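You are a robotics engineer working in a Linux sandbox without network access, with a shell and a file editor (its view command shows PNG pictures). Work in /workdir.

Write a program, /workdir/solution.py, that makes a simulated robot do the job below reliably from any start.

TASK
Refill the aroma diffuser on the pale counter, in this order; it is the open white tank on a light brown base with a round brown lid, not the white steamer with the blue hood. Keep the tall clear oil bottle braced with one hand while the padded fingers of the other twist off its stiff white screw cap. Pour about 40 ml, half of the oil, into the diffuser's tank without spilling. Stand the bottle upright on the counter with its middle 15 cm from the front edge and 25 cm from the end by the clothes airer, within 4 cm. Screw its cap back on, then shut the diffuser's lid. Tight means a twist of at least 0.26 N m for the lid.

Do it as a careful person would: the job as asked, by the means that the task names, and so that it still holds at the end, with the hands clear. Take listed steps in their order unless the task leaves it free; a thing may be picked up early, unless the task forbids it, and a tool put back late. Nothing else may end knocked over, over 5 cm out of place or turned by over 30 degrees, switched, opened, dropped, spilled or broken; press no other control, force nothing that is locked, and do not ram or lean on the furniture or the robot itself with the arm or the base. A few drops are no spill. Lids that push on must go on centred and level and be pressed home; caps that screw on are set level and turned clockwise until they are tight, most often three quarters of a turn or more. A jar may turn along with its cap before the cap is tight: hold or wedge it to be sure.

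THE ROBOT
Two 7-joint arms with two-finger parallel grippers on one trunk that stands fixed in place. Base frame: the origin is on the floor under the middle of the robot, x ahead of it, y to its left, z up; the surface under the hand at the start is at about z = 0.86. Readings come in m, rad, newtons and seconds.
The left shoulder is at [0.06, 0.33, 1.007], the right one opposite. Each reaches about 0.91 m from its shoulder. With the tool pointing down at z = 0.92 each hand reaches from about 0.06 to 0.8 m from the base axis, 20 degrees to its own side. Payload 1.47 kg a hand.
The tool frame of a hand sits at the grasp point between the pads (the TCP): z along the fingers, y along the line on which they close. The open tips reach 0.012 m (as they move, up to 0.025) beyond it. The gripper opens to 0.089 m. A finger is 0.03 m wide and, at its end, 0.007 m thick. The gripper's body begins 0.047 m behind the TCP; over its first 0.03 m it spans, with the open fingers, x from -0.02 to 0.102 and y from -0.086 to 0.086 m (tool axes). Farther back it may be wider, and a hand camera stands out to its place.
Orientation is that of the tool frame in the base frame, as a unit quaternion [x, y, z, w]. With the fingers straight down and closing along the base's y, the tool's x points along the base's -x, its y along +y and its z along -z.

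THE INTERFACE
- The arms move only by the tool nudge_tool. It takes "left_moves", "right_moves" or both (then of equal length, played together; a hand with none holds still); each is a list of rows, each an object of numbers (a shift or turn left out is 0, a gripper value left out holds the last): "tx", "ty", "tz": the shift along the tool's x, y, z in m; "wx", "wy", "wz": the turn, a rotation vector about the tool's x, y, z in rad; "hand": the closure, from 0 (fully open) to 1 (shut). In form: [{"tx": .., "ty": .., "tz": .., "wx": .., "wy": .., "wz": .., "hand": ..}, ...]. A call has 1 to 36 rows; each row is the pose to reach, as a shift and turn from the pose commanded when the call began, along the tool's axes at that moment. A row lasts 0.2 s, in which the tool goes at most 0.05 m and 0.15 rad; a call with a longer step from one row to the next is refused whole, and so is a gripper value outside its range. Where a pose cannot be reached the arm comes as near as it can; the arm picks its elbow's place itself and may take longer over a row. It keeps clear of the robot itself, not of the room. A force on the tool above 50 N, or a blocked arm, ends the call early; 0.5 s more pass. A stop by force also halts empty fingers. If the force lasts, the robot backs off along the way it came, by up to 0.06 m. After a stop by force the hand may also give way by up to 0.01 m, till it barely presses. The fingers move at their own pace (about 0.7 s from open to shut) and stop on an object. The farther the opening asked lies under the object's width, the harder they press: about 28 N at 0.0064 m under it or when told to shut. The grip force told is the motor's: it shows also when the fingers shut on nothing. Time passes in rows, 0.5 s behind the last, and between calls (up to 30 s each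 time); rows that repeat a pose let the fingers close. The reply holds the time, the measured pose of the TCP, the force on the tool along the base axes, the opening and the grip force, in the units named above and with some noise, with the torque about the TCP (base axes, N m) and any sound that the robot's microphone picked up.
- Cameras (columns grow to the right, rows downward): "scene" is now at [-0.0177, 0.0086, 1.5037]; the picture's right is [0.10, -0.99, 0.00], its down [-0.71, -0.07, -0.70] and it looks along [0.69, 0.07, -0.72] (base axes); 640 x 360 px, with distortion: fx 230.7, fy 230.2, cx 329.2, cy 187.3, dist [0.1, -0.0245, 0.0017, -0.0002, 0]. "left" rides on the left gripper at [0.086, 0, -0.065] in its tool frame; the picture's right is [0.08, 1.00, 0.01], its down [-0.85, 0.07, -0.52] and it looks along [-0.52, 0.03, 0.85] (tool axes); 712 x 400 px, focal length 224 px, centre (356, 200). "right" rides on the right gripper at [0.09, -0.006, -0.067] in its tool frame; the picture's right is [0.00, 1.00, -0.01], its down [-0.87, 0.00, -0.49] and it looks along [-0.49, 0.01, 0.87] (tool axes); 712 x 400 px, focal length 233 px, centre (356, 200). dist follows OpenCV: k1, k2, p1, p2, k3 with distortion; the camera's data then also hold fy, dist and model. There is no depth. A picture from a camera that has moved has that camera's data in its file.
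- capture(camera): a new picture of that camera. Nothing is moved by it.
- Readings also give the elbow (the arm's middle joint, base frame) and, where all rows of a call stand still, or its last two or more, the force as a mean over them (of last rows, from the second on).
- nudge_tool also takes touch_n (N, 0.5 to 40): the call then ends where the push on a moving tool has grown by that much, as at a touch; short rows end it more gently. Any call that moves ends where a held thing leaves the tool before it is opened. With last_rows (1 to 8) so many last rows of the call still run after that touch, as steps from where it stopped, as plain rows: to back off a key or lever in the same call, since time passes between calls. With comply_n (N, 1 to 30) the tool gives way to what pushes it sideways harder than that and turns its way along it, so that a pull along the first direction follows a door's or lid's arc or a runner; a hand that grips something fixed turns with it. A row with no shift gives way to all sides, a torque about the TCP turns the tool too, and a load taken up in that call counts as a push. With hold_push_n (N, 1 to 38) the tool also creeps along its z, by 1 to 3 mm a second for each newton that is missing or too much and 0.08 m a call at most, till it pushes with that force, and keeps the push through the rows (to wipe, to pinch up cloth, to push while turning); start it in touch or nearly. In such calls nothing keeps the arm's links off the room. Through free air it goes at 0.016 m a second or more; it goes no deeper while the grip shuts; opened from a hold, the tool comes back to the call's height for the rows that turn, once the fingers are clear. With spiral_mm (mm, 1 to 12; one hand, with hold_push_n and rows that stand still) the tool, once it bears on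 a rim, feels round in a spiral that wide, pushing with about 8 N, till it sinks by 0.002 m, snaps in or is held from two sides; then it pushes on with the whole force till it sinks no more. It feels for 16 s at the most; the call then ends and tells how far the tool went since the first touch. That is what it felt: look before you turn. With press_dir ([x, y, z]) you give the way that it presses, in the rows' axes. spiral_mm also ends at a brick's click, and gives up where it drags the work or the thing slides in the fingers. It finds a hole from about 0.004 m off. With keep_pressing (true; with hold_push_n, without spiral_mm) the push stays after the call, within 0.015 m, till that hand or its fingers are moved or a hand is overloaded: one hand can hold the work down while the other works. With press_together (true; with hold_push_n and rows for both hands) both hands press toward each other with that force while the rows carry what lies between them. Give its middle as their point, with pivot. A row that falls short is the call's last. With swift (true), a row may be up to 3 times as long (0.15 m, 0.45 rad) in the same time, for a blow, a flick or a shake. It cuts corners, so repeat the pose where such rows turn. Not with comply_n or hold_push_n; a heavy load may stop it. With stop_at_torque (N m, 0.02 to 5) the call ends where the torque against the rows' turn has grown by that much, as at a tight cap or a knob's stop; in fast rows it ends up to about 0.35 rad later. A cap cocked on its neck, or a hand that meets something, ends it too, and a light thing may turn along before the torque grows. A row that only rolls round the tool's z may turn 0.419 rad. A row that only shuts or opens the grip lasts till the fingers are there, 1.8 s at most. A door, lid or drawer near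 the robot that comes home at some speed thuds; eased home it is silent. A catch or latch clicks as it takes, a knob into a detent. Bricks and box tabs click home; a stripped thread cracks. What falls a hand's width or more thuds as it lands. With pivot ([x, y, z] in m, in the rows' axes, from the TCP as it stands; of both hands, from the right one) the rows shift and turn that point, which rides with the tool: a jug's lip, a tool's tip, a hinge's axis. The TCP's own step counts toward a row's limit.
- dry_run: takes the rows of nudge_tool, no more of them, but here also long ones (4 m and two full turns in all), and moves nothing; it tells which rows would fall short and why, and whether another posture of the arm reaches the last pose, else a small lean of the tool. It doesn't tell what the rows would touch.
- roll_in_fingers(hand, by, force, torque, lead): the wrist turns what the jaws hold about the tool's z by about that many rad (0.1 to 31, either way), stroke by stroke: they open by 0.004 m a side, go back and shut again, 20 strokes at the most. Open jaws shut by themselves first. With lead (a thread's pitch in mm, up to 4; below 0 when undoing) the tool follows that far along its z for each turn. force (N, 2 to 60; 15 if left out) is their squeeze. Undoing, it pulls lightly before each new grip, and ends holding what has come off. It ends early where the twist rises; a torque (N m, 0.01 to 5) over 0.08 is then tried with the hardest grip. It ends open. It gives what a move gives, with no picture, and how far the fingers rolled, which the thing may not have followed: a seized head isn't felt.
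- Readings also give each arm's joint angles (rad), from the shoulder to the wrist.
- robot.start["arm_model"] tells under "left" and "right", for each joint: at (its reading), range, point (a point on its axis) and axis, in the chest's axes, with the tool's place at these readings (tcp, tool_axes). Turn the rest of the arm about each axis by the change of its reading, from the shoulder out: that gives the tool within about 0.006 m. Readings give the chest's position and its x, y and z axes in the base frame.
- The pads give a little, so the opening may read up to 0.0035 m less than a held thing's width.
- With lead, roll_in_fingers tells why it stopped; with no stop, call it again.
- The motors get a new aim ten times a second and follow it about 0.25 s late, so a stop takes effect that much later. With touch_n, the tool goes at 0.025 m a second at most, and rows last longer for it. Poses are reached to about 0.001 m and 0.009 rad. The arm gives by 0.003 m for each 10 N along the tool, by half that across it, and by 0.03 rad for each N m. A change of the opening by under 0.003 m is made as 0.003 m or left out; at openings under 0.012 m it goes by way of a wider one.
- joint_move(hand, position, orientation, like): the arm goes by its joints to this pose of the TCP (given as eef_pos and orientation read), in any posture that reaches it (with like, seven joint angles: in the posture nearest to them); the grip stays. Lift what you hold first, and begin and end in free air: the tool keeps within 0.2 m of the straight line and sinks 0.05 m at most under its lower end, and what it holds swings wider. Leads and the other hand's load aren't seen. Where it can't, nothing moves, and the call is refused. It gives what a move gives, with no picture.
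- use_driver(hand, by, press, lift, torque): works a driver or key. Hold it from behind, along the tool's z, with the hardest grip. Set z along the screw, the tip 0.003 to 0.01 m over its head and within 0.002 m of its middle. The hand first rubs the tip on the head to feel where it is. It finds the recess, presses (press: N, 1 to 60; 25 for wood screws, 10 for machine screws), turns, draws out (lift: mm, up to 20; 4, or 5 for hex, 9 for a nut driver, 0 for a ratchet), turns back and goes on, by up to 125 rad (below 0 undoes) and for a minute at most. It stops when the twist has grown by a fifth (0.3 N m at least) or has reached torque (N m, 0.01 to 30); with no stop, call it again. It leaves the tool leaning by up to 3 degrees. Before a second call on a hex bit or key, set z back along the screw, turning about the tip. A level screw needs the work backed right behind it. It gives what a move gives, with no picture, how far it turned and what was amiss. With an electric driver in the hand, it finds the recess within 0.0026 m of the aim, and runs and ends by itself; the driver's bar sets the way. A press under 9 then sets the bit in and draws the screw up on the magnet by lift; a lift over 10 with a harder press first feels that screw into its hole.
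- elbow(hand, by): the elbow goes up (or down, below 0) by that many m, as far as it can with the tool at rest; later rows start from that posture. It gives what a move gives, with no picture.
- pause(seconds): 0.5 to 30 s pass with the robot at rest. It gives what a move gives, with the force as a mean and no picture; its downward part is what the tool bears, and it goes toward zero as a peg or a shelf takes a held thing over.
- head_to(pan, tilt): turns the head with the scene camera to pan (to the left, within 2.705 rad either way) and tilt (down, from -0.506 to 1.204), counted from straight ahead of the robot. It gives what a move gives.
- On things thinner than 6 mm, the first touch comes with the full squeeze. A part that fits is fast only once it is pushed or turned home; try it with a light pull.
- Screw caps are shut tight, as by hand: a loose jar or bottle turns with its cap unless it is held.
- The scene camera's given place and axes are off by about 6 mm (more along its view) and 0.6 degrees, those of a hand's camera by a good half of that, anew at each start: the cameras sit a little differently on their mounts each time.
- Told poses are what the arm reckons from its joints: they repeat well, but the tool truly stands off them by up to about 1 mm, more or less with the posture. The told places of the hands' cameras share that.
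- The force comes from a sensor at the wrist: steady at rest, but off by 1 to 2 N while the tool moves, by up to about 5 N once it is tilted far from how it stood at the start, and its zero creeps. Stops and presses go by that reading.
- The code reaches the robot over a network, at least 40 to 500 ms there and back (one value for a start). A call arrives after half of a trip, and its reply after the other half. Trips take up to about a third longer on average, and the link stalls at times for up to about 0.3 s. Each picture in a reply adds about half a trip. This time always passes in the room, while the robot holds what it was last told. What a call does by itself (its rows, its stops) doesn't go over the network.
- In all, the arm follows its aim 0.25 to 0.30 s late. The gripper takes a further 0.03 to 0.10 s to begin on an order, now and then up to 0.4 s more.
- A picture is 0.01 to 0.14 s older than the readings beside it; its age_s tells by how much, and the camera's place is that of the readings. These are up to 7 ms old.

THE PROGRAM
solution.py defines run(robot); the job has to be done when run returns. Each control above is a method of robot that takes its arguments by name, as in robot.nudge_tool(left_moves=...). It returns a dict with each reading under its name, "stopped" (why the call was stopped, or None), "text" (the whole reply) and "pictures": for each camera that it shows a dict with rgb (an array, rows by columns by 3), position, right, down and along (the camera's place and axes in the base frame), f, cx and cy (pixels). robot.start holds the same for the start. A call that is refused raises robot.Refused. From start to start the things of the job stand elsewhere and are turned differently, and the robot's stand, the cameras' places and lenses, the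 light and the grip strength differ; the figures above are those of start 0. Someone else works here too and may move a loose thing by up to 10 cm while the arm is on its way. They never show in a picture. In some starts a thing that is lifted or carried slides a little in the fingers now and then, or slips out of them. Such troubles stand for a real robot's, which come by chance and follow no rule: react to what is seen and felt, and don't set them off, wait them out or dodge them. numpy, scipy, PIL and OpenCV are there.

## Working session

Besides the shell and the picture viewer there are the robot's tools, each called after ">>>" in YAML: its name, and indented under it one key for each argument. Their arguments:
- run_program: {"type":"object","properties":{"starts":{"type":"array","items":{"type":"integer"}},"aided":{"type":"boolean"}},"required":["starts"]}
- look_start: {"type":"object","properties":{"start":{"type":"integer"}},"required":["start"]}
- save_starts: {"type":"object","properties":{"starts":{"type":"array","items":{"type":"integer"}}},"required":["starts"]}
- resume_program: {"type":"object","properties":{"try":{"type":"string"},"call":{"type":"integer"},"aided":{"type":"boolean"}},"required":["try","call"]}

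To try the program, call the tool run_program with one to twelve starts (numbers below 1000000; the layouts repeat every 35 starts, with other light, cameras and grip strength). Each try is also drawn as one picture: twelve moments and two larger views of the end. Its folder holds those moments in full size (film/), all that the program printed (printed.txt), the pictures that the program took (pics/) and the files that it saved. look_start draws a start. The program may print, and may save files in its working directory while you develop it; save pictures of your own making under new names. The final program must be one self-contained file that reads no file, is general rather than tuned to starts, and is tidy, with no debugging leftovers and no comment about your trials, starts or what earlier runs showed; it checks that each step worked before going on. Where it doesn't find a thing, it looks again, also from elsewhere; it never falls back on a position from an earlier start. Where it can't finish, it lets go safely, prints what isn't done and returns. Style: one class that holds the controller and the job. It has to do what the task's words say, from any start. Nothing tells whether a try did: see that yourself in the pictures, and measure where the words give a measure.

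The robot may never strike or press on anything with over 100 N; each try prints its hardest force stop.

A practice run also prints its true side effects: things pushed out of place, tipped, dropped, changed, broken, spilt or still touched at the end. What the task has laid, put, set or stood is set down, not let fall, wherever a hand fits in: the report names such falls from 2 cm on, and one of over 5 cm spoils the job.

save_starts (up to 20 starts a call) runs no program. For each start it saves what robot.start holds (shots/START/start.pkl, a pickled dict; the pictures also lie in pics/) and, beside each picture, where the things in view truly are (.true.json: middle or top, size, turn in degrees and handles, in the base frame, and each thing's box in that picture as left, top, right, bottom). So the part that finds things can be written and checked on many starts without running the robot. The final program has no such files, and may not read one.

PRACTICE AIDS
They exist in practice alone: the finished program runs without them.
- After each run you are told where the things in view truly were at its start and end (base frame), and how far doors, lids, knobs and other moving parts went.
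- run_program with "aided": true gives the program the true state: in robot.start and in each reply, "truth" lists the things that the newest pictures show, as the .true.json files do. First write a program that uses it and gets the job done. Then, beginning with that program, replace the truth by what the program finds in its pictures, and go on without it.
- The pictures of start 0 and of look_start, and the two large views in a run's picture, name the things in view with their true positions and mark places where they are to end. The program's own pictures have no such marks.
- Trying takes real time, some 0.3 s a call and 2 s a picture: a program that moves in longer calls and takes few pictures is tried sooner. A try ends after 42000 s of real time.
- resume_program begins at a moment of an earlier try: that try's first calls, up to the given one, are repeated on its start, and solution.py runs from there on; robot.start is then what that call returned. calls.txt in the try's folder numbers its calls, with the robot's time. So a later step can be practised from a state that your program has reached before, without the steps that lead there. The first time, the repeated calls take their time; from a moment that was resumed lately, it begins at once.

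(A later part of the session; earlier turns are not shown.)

View /workdir/view/d.png

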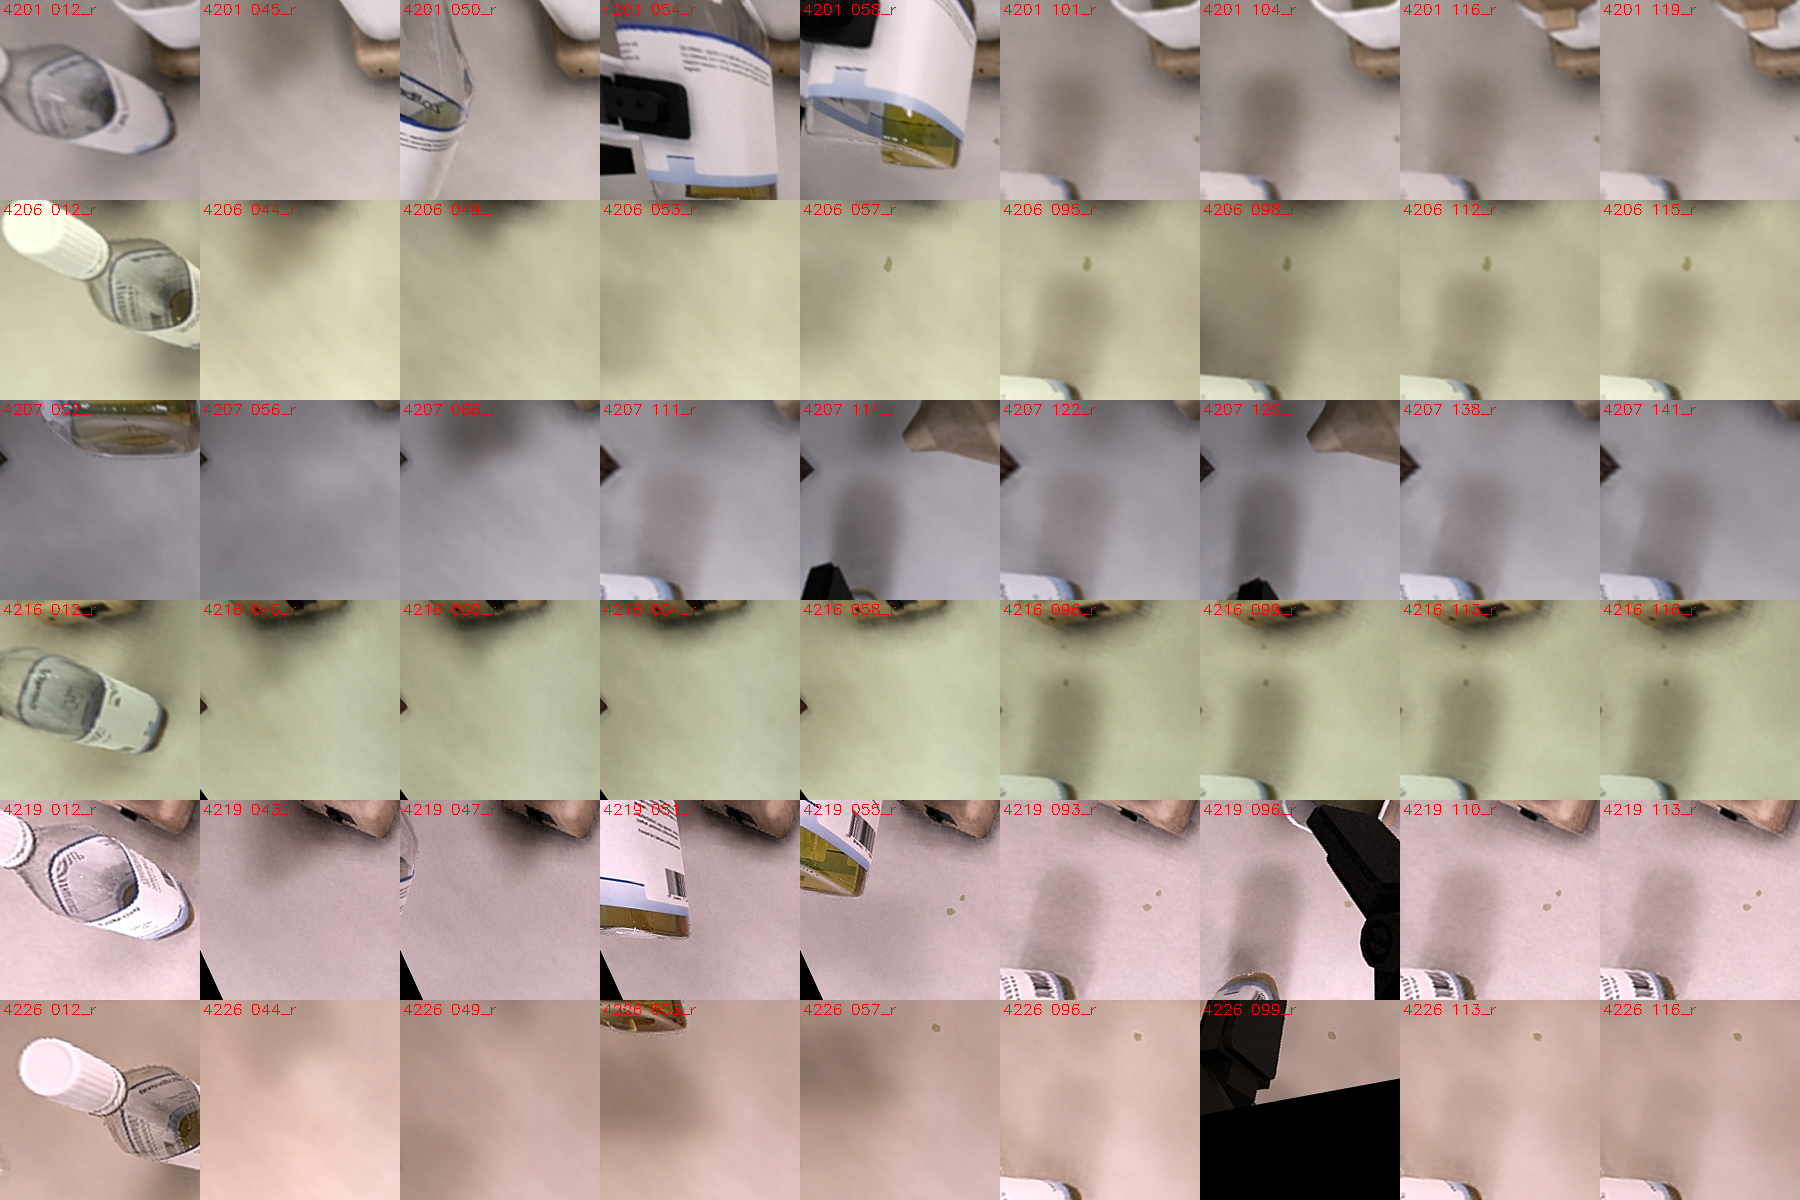

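```bash
cd /workdir; python - <<'EOF'
import cv2,numpy as np,glob
rows=[]
for run,ns in (('038_start4206',('055_left','057_right')),('038_start4219',('053_left','055_right')),('038_start4226',('055_left','057_right'))):
    rows.append(np.hstack([cv2.resize(cv2.imread(f'runs/{run}/pics/{n}.png'),(890,500),interpolation=cv2.INTER_CUBIC) for n in ns]))
cv2.imwrite('view/d.png',np.vstack(rows))
EOF
sed -n 33,58p runs/038_start4206/calls.txt | tr '\n' ';'
```

```text
(no output)
```

View /workdir/view/d.png

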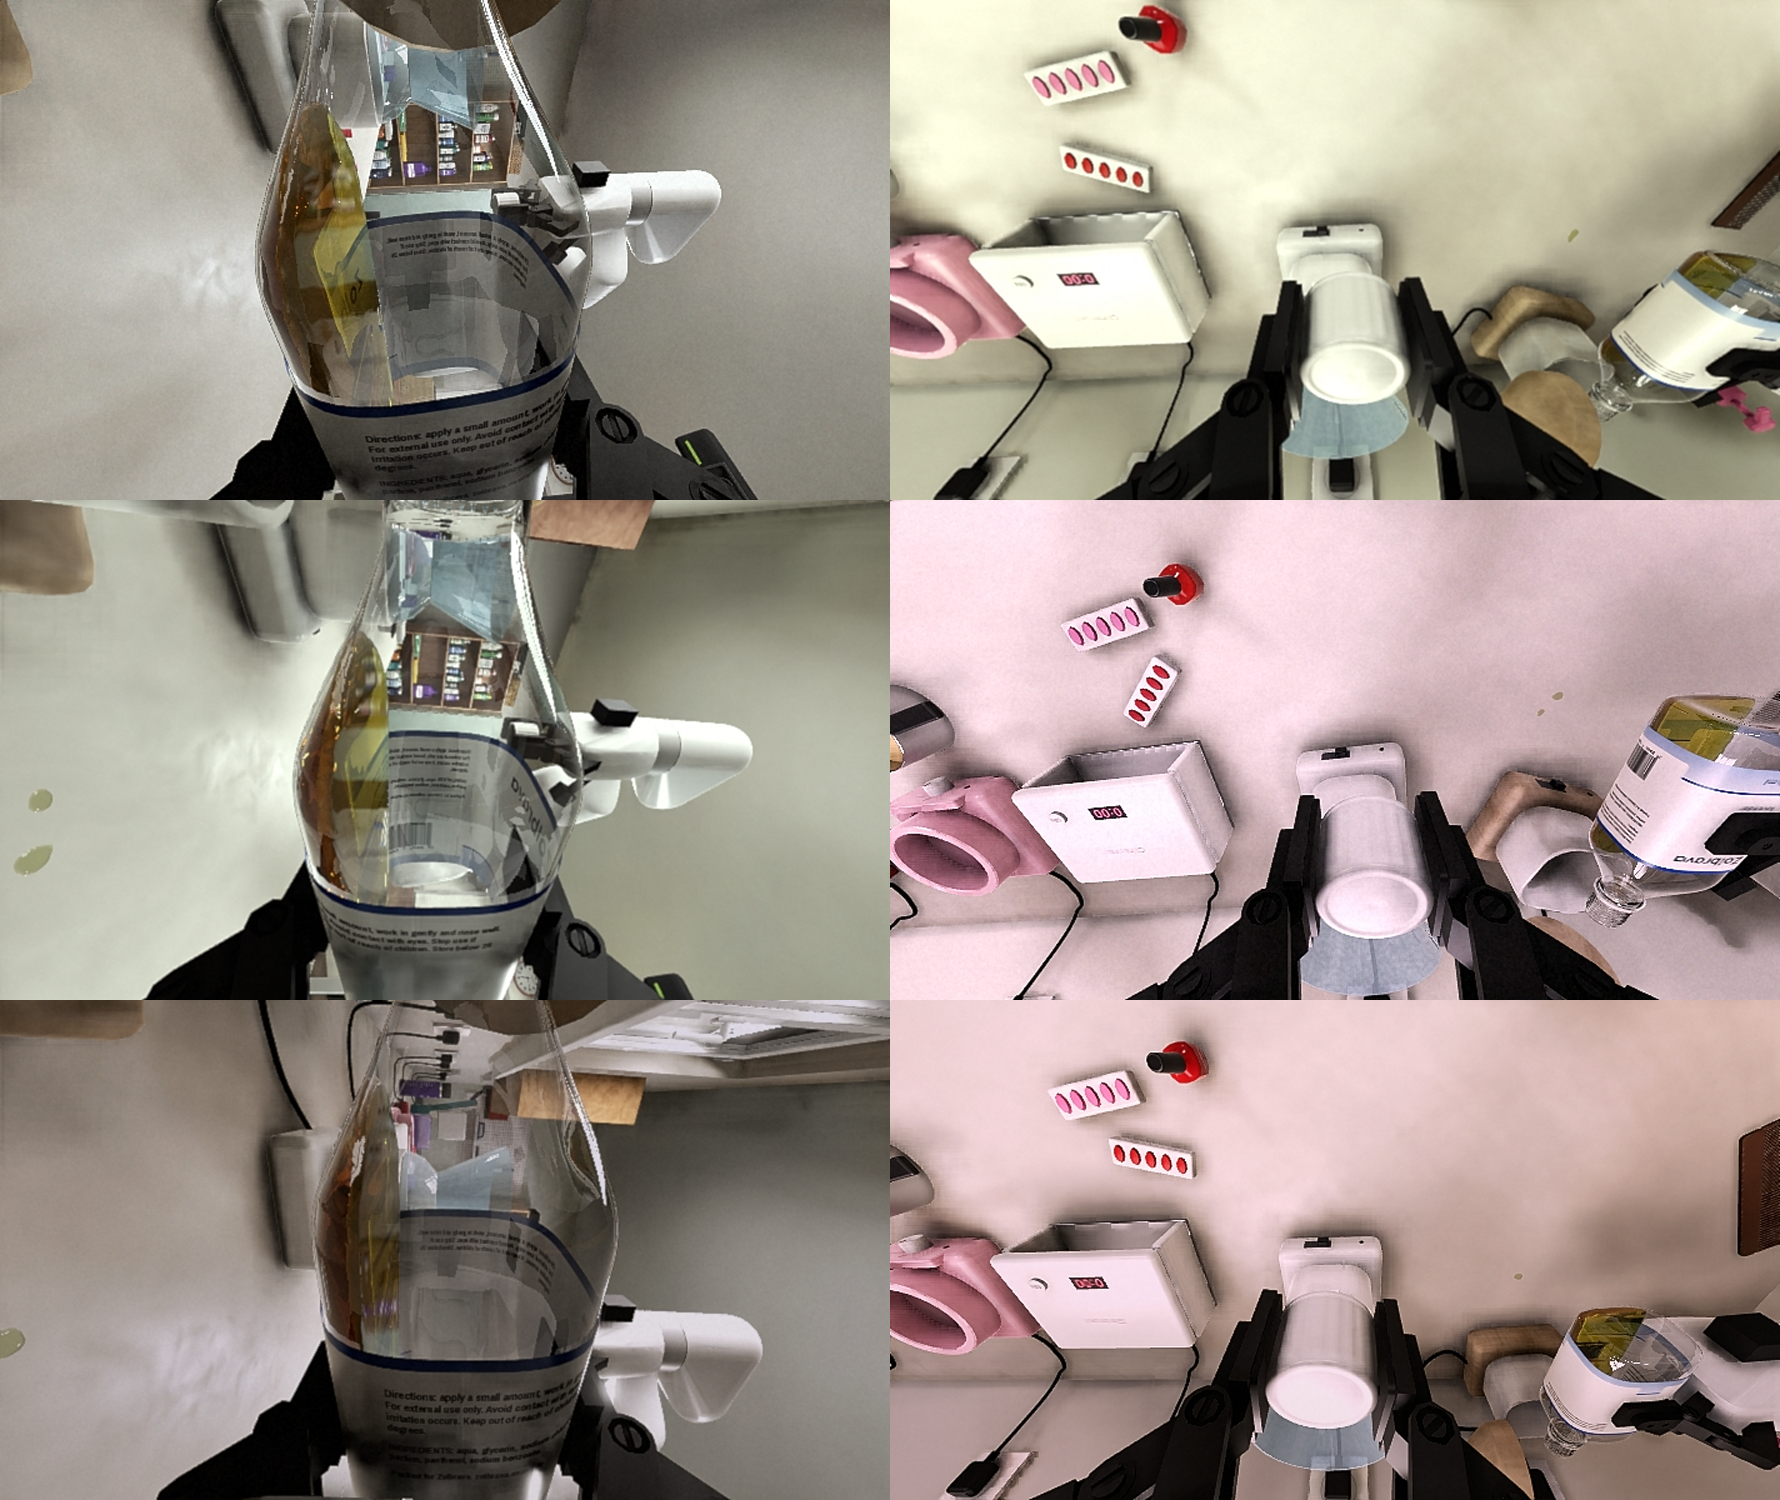

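```bash
cd /workdir; for n in 4207 4230 4214 4215 4227; do echo "$n: $(ls runs/038_start$n/pics/*.png | xargs -n1 basename | sed 's/_\(.\).*/\1/' | tr '\n' ' ')"; done; cmp solution.py dev/v038.py && echo same; grep -n -i "trial\|debug\|todo\|start [0-9]\|print(\|open(" solution.py; python - <<'EOF'
import cv2,numpy as np,glob,os
rows=[]
for run in ('038_start4207','038_start4230'):
    fs=[f for f in sorted(glob.glob(f'runs/{run}/pics/*_left.png')) if 20<=int(os.path.basename(f)[:3])<=100][:16]
    r=[]
    for f in fs:
        im=cv2.resize(cv2.imread(f)[:,156:556],(230,230)); cv2.putText(im,run[-4:]+' '+os.path.basename(f)[:3],(2,16),0,.55,(0,0,255),2); r.append(im)
    r+=[np.zeros_like(r[0])]*(16-len(r)); rows+=[np.hstack(r[:8]),np.hstack(r[8:])]
cv2.imwrite('view/d.png',np.vstack(rows))
EOF
```

```text
4207: 000l 000r 000s 007s 008l 009r 010l 011s 012r 014l 017l 019l 023l 035l 039l 040l 042s 043r 046l 047s 048r 050l 051s 052r 054l 055s 056r 059l 062l 063l 065s 066r 069l 071l 073l 080l 083l 084l 091l 109s 110l 111r 113l 114r 120s 121l 122r 124l 125r 136s 137l 138r 139l 140s 141r 
4230: 000l 000r 000s 007s 008l 009r 010l 011s 012r 014l 017l 019l 023l 035l 039l 040l 042s 043r 046l 047s 048r 050l 051s 052r 055l 058l 059l 062s 063r 066l 068l 071l 078l 081l 082l 090l 107s 108l 109r 111l 112r 122s 123l 124r 125l 126s 127r 
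4214: 000l 000r 000s 007s 008l 009r 010l 011s 012r 014l 015s 016r 027l 028s 029r 031l 034l 036l 040l 052l 056l 057l 059s 060r 062l 063s 064r 066l 067s 068r 070l 071s 072r 078l 082l 083l 090l 113s 114l 115r 117l 118r 128s 129l 130r 131l 132s 133r 
4215: 000l 000r 000s 007s 008l 009r 010l 011s 012r 015l 016s 017r 028l 029s 030r 032l 035l 037l 041l 053l 057l 058l 060s 061r 063l 064s 065r 067l 068s 069r 071l 072s 073r 079l 083l 084l 091l 109s 110l 111r 113l 114r 125s 126l 127r 128l 129s 130r 
4227: 000l 000r 000s 007s 008l 009r 010l 011s 012r 014l 015s 016r 027l 028s 029r 031l 034l 036l 040l 052l 056l 057l 059s 060r 062l 063s 064r 066l 067s 068r 070l 071s 072r 078l 082l 083l 090l 108s 109l 110r 112l 113r 124s 125l 126r 127l 128s 129r 
same
377:        def match(trial):
378:            parts, total = self.diffuser_parts(trial), 0.0
392:            trial = state + steps * scale
393:            tilt = np.hypot(*trial[5:])
394:            return (-match(trial) + 0.008 * tilt + level_weight * (trial[2] - self.corner[2] - 0.0012 * tilt) ** 2
395:                    + 0.002 * (trial[4] - np.clip(trial[4], 0, LID_OPEN)) ** 2)
482:            row, _ = self.search(lambda trials: match(trials, blur), row, 0.25 * spread, 10, 160)
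1427:                print(f"The {hand} hand could not be taken clear: {trouble}")
1447:                print(f"Not done: {', '.join(name for name, _ in steps[index:])}. Reason: {trouble}")
1449:        print(f"Done; about {self.oil:.0f} ml of oil are left in the bottle.")
```

View /workdir/view/d.png

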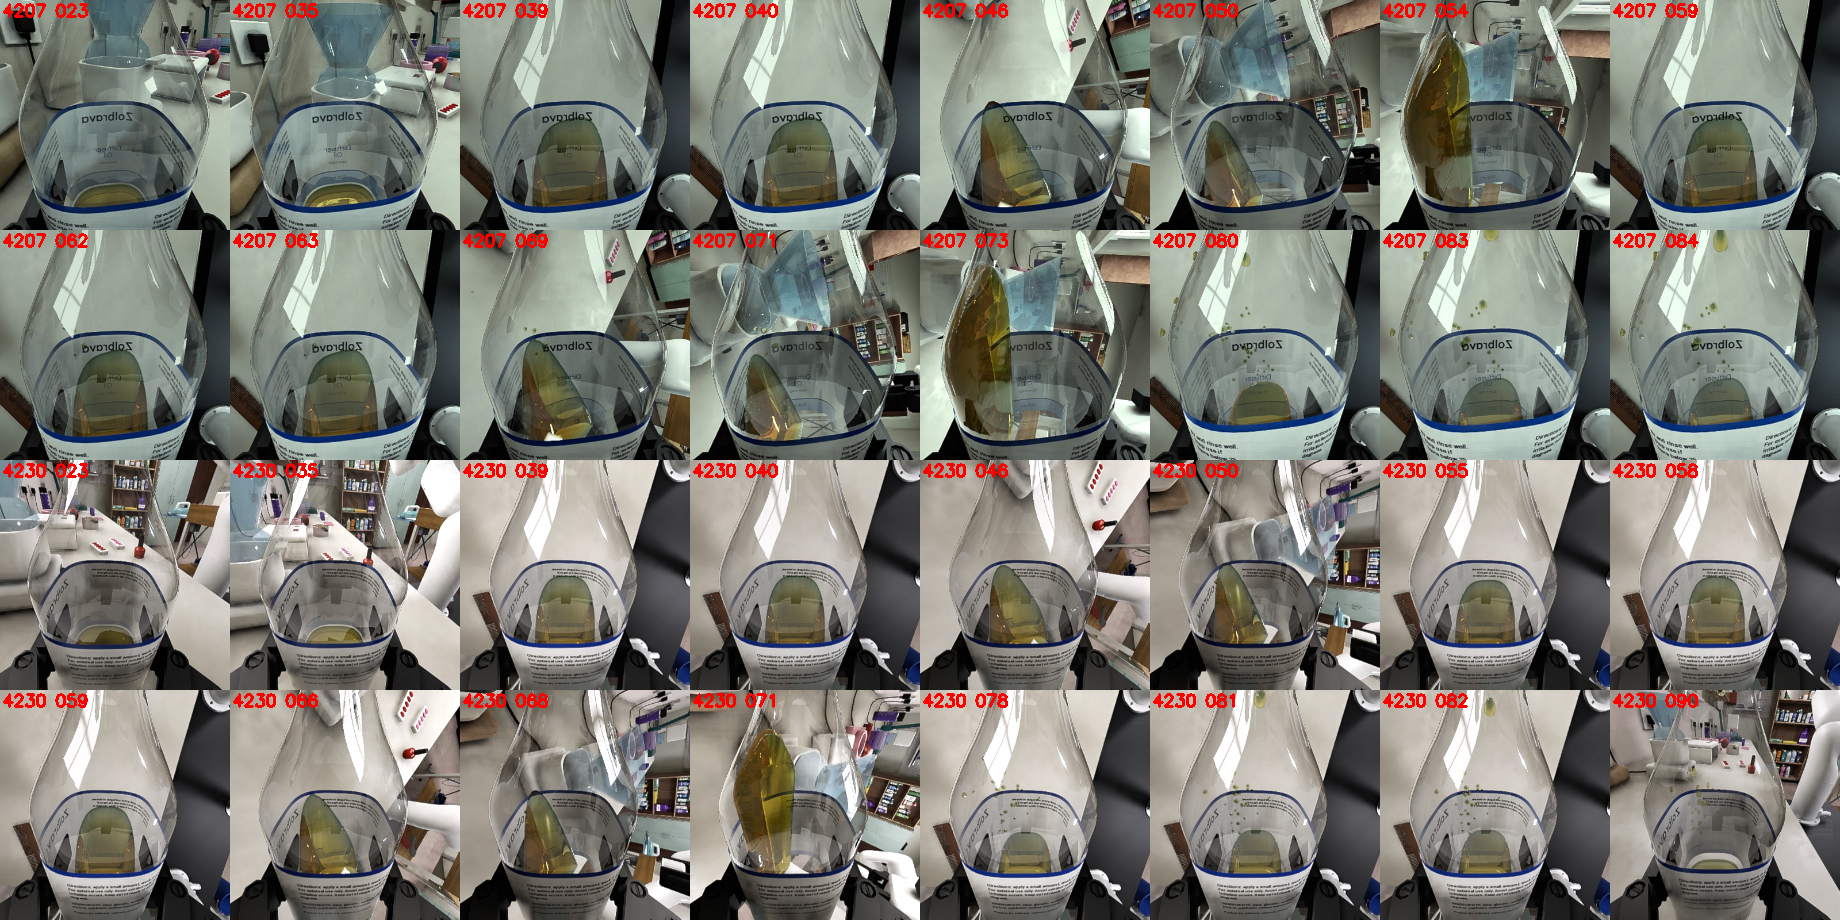

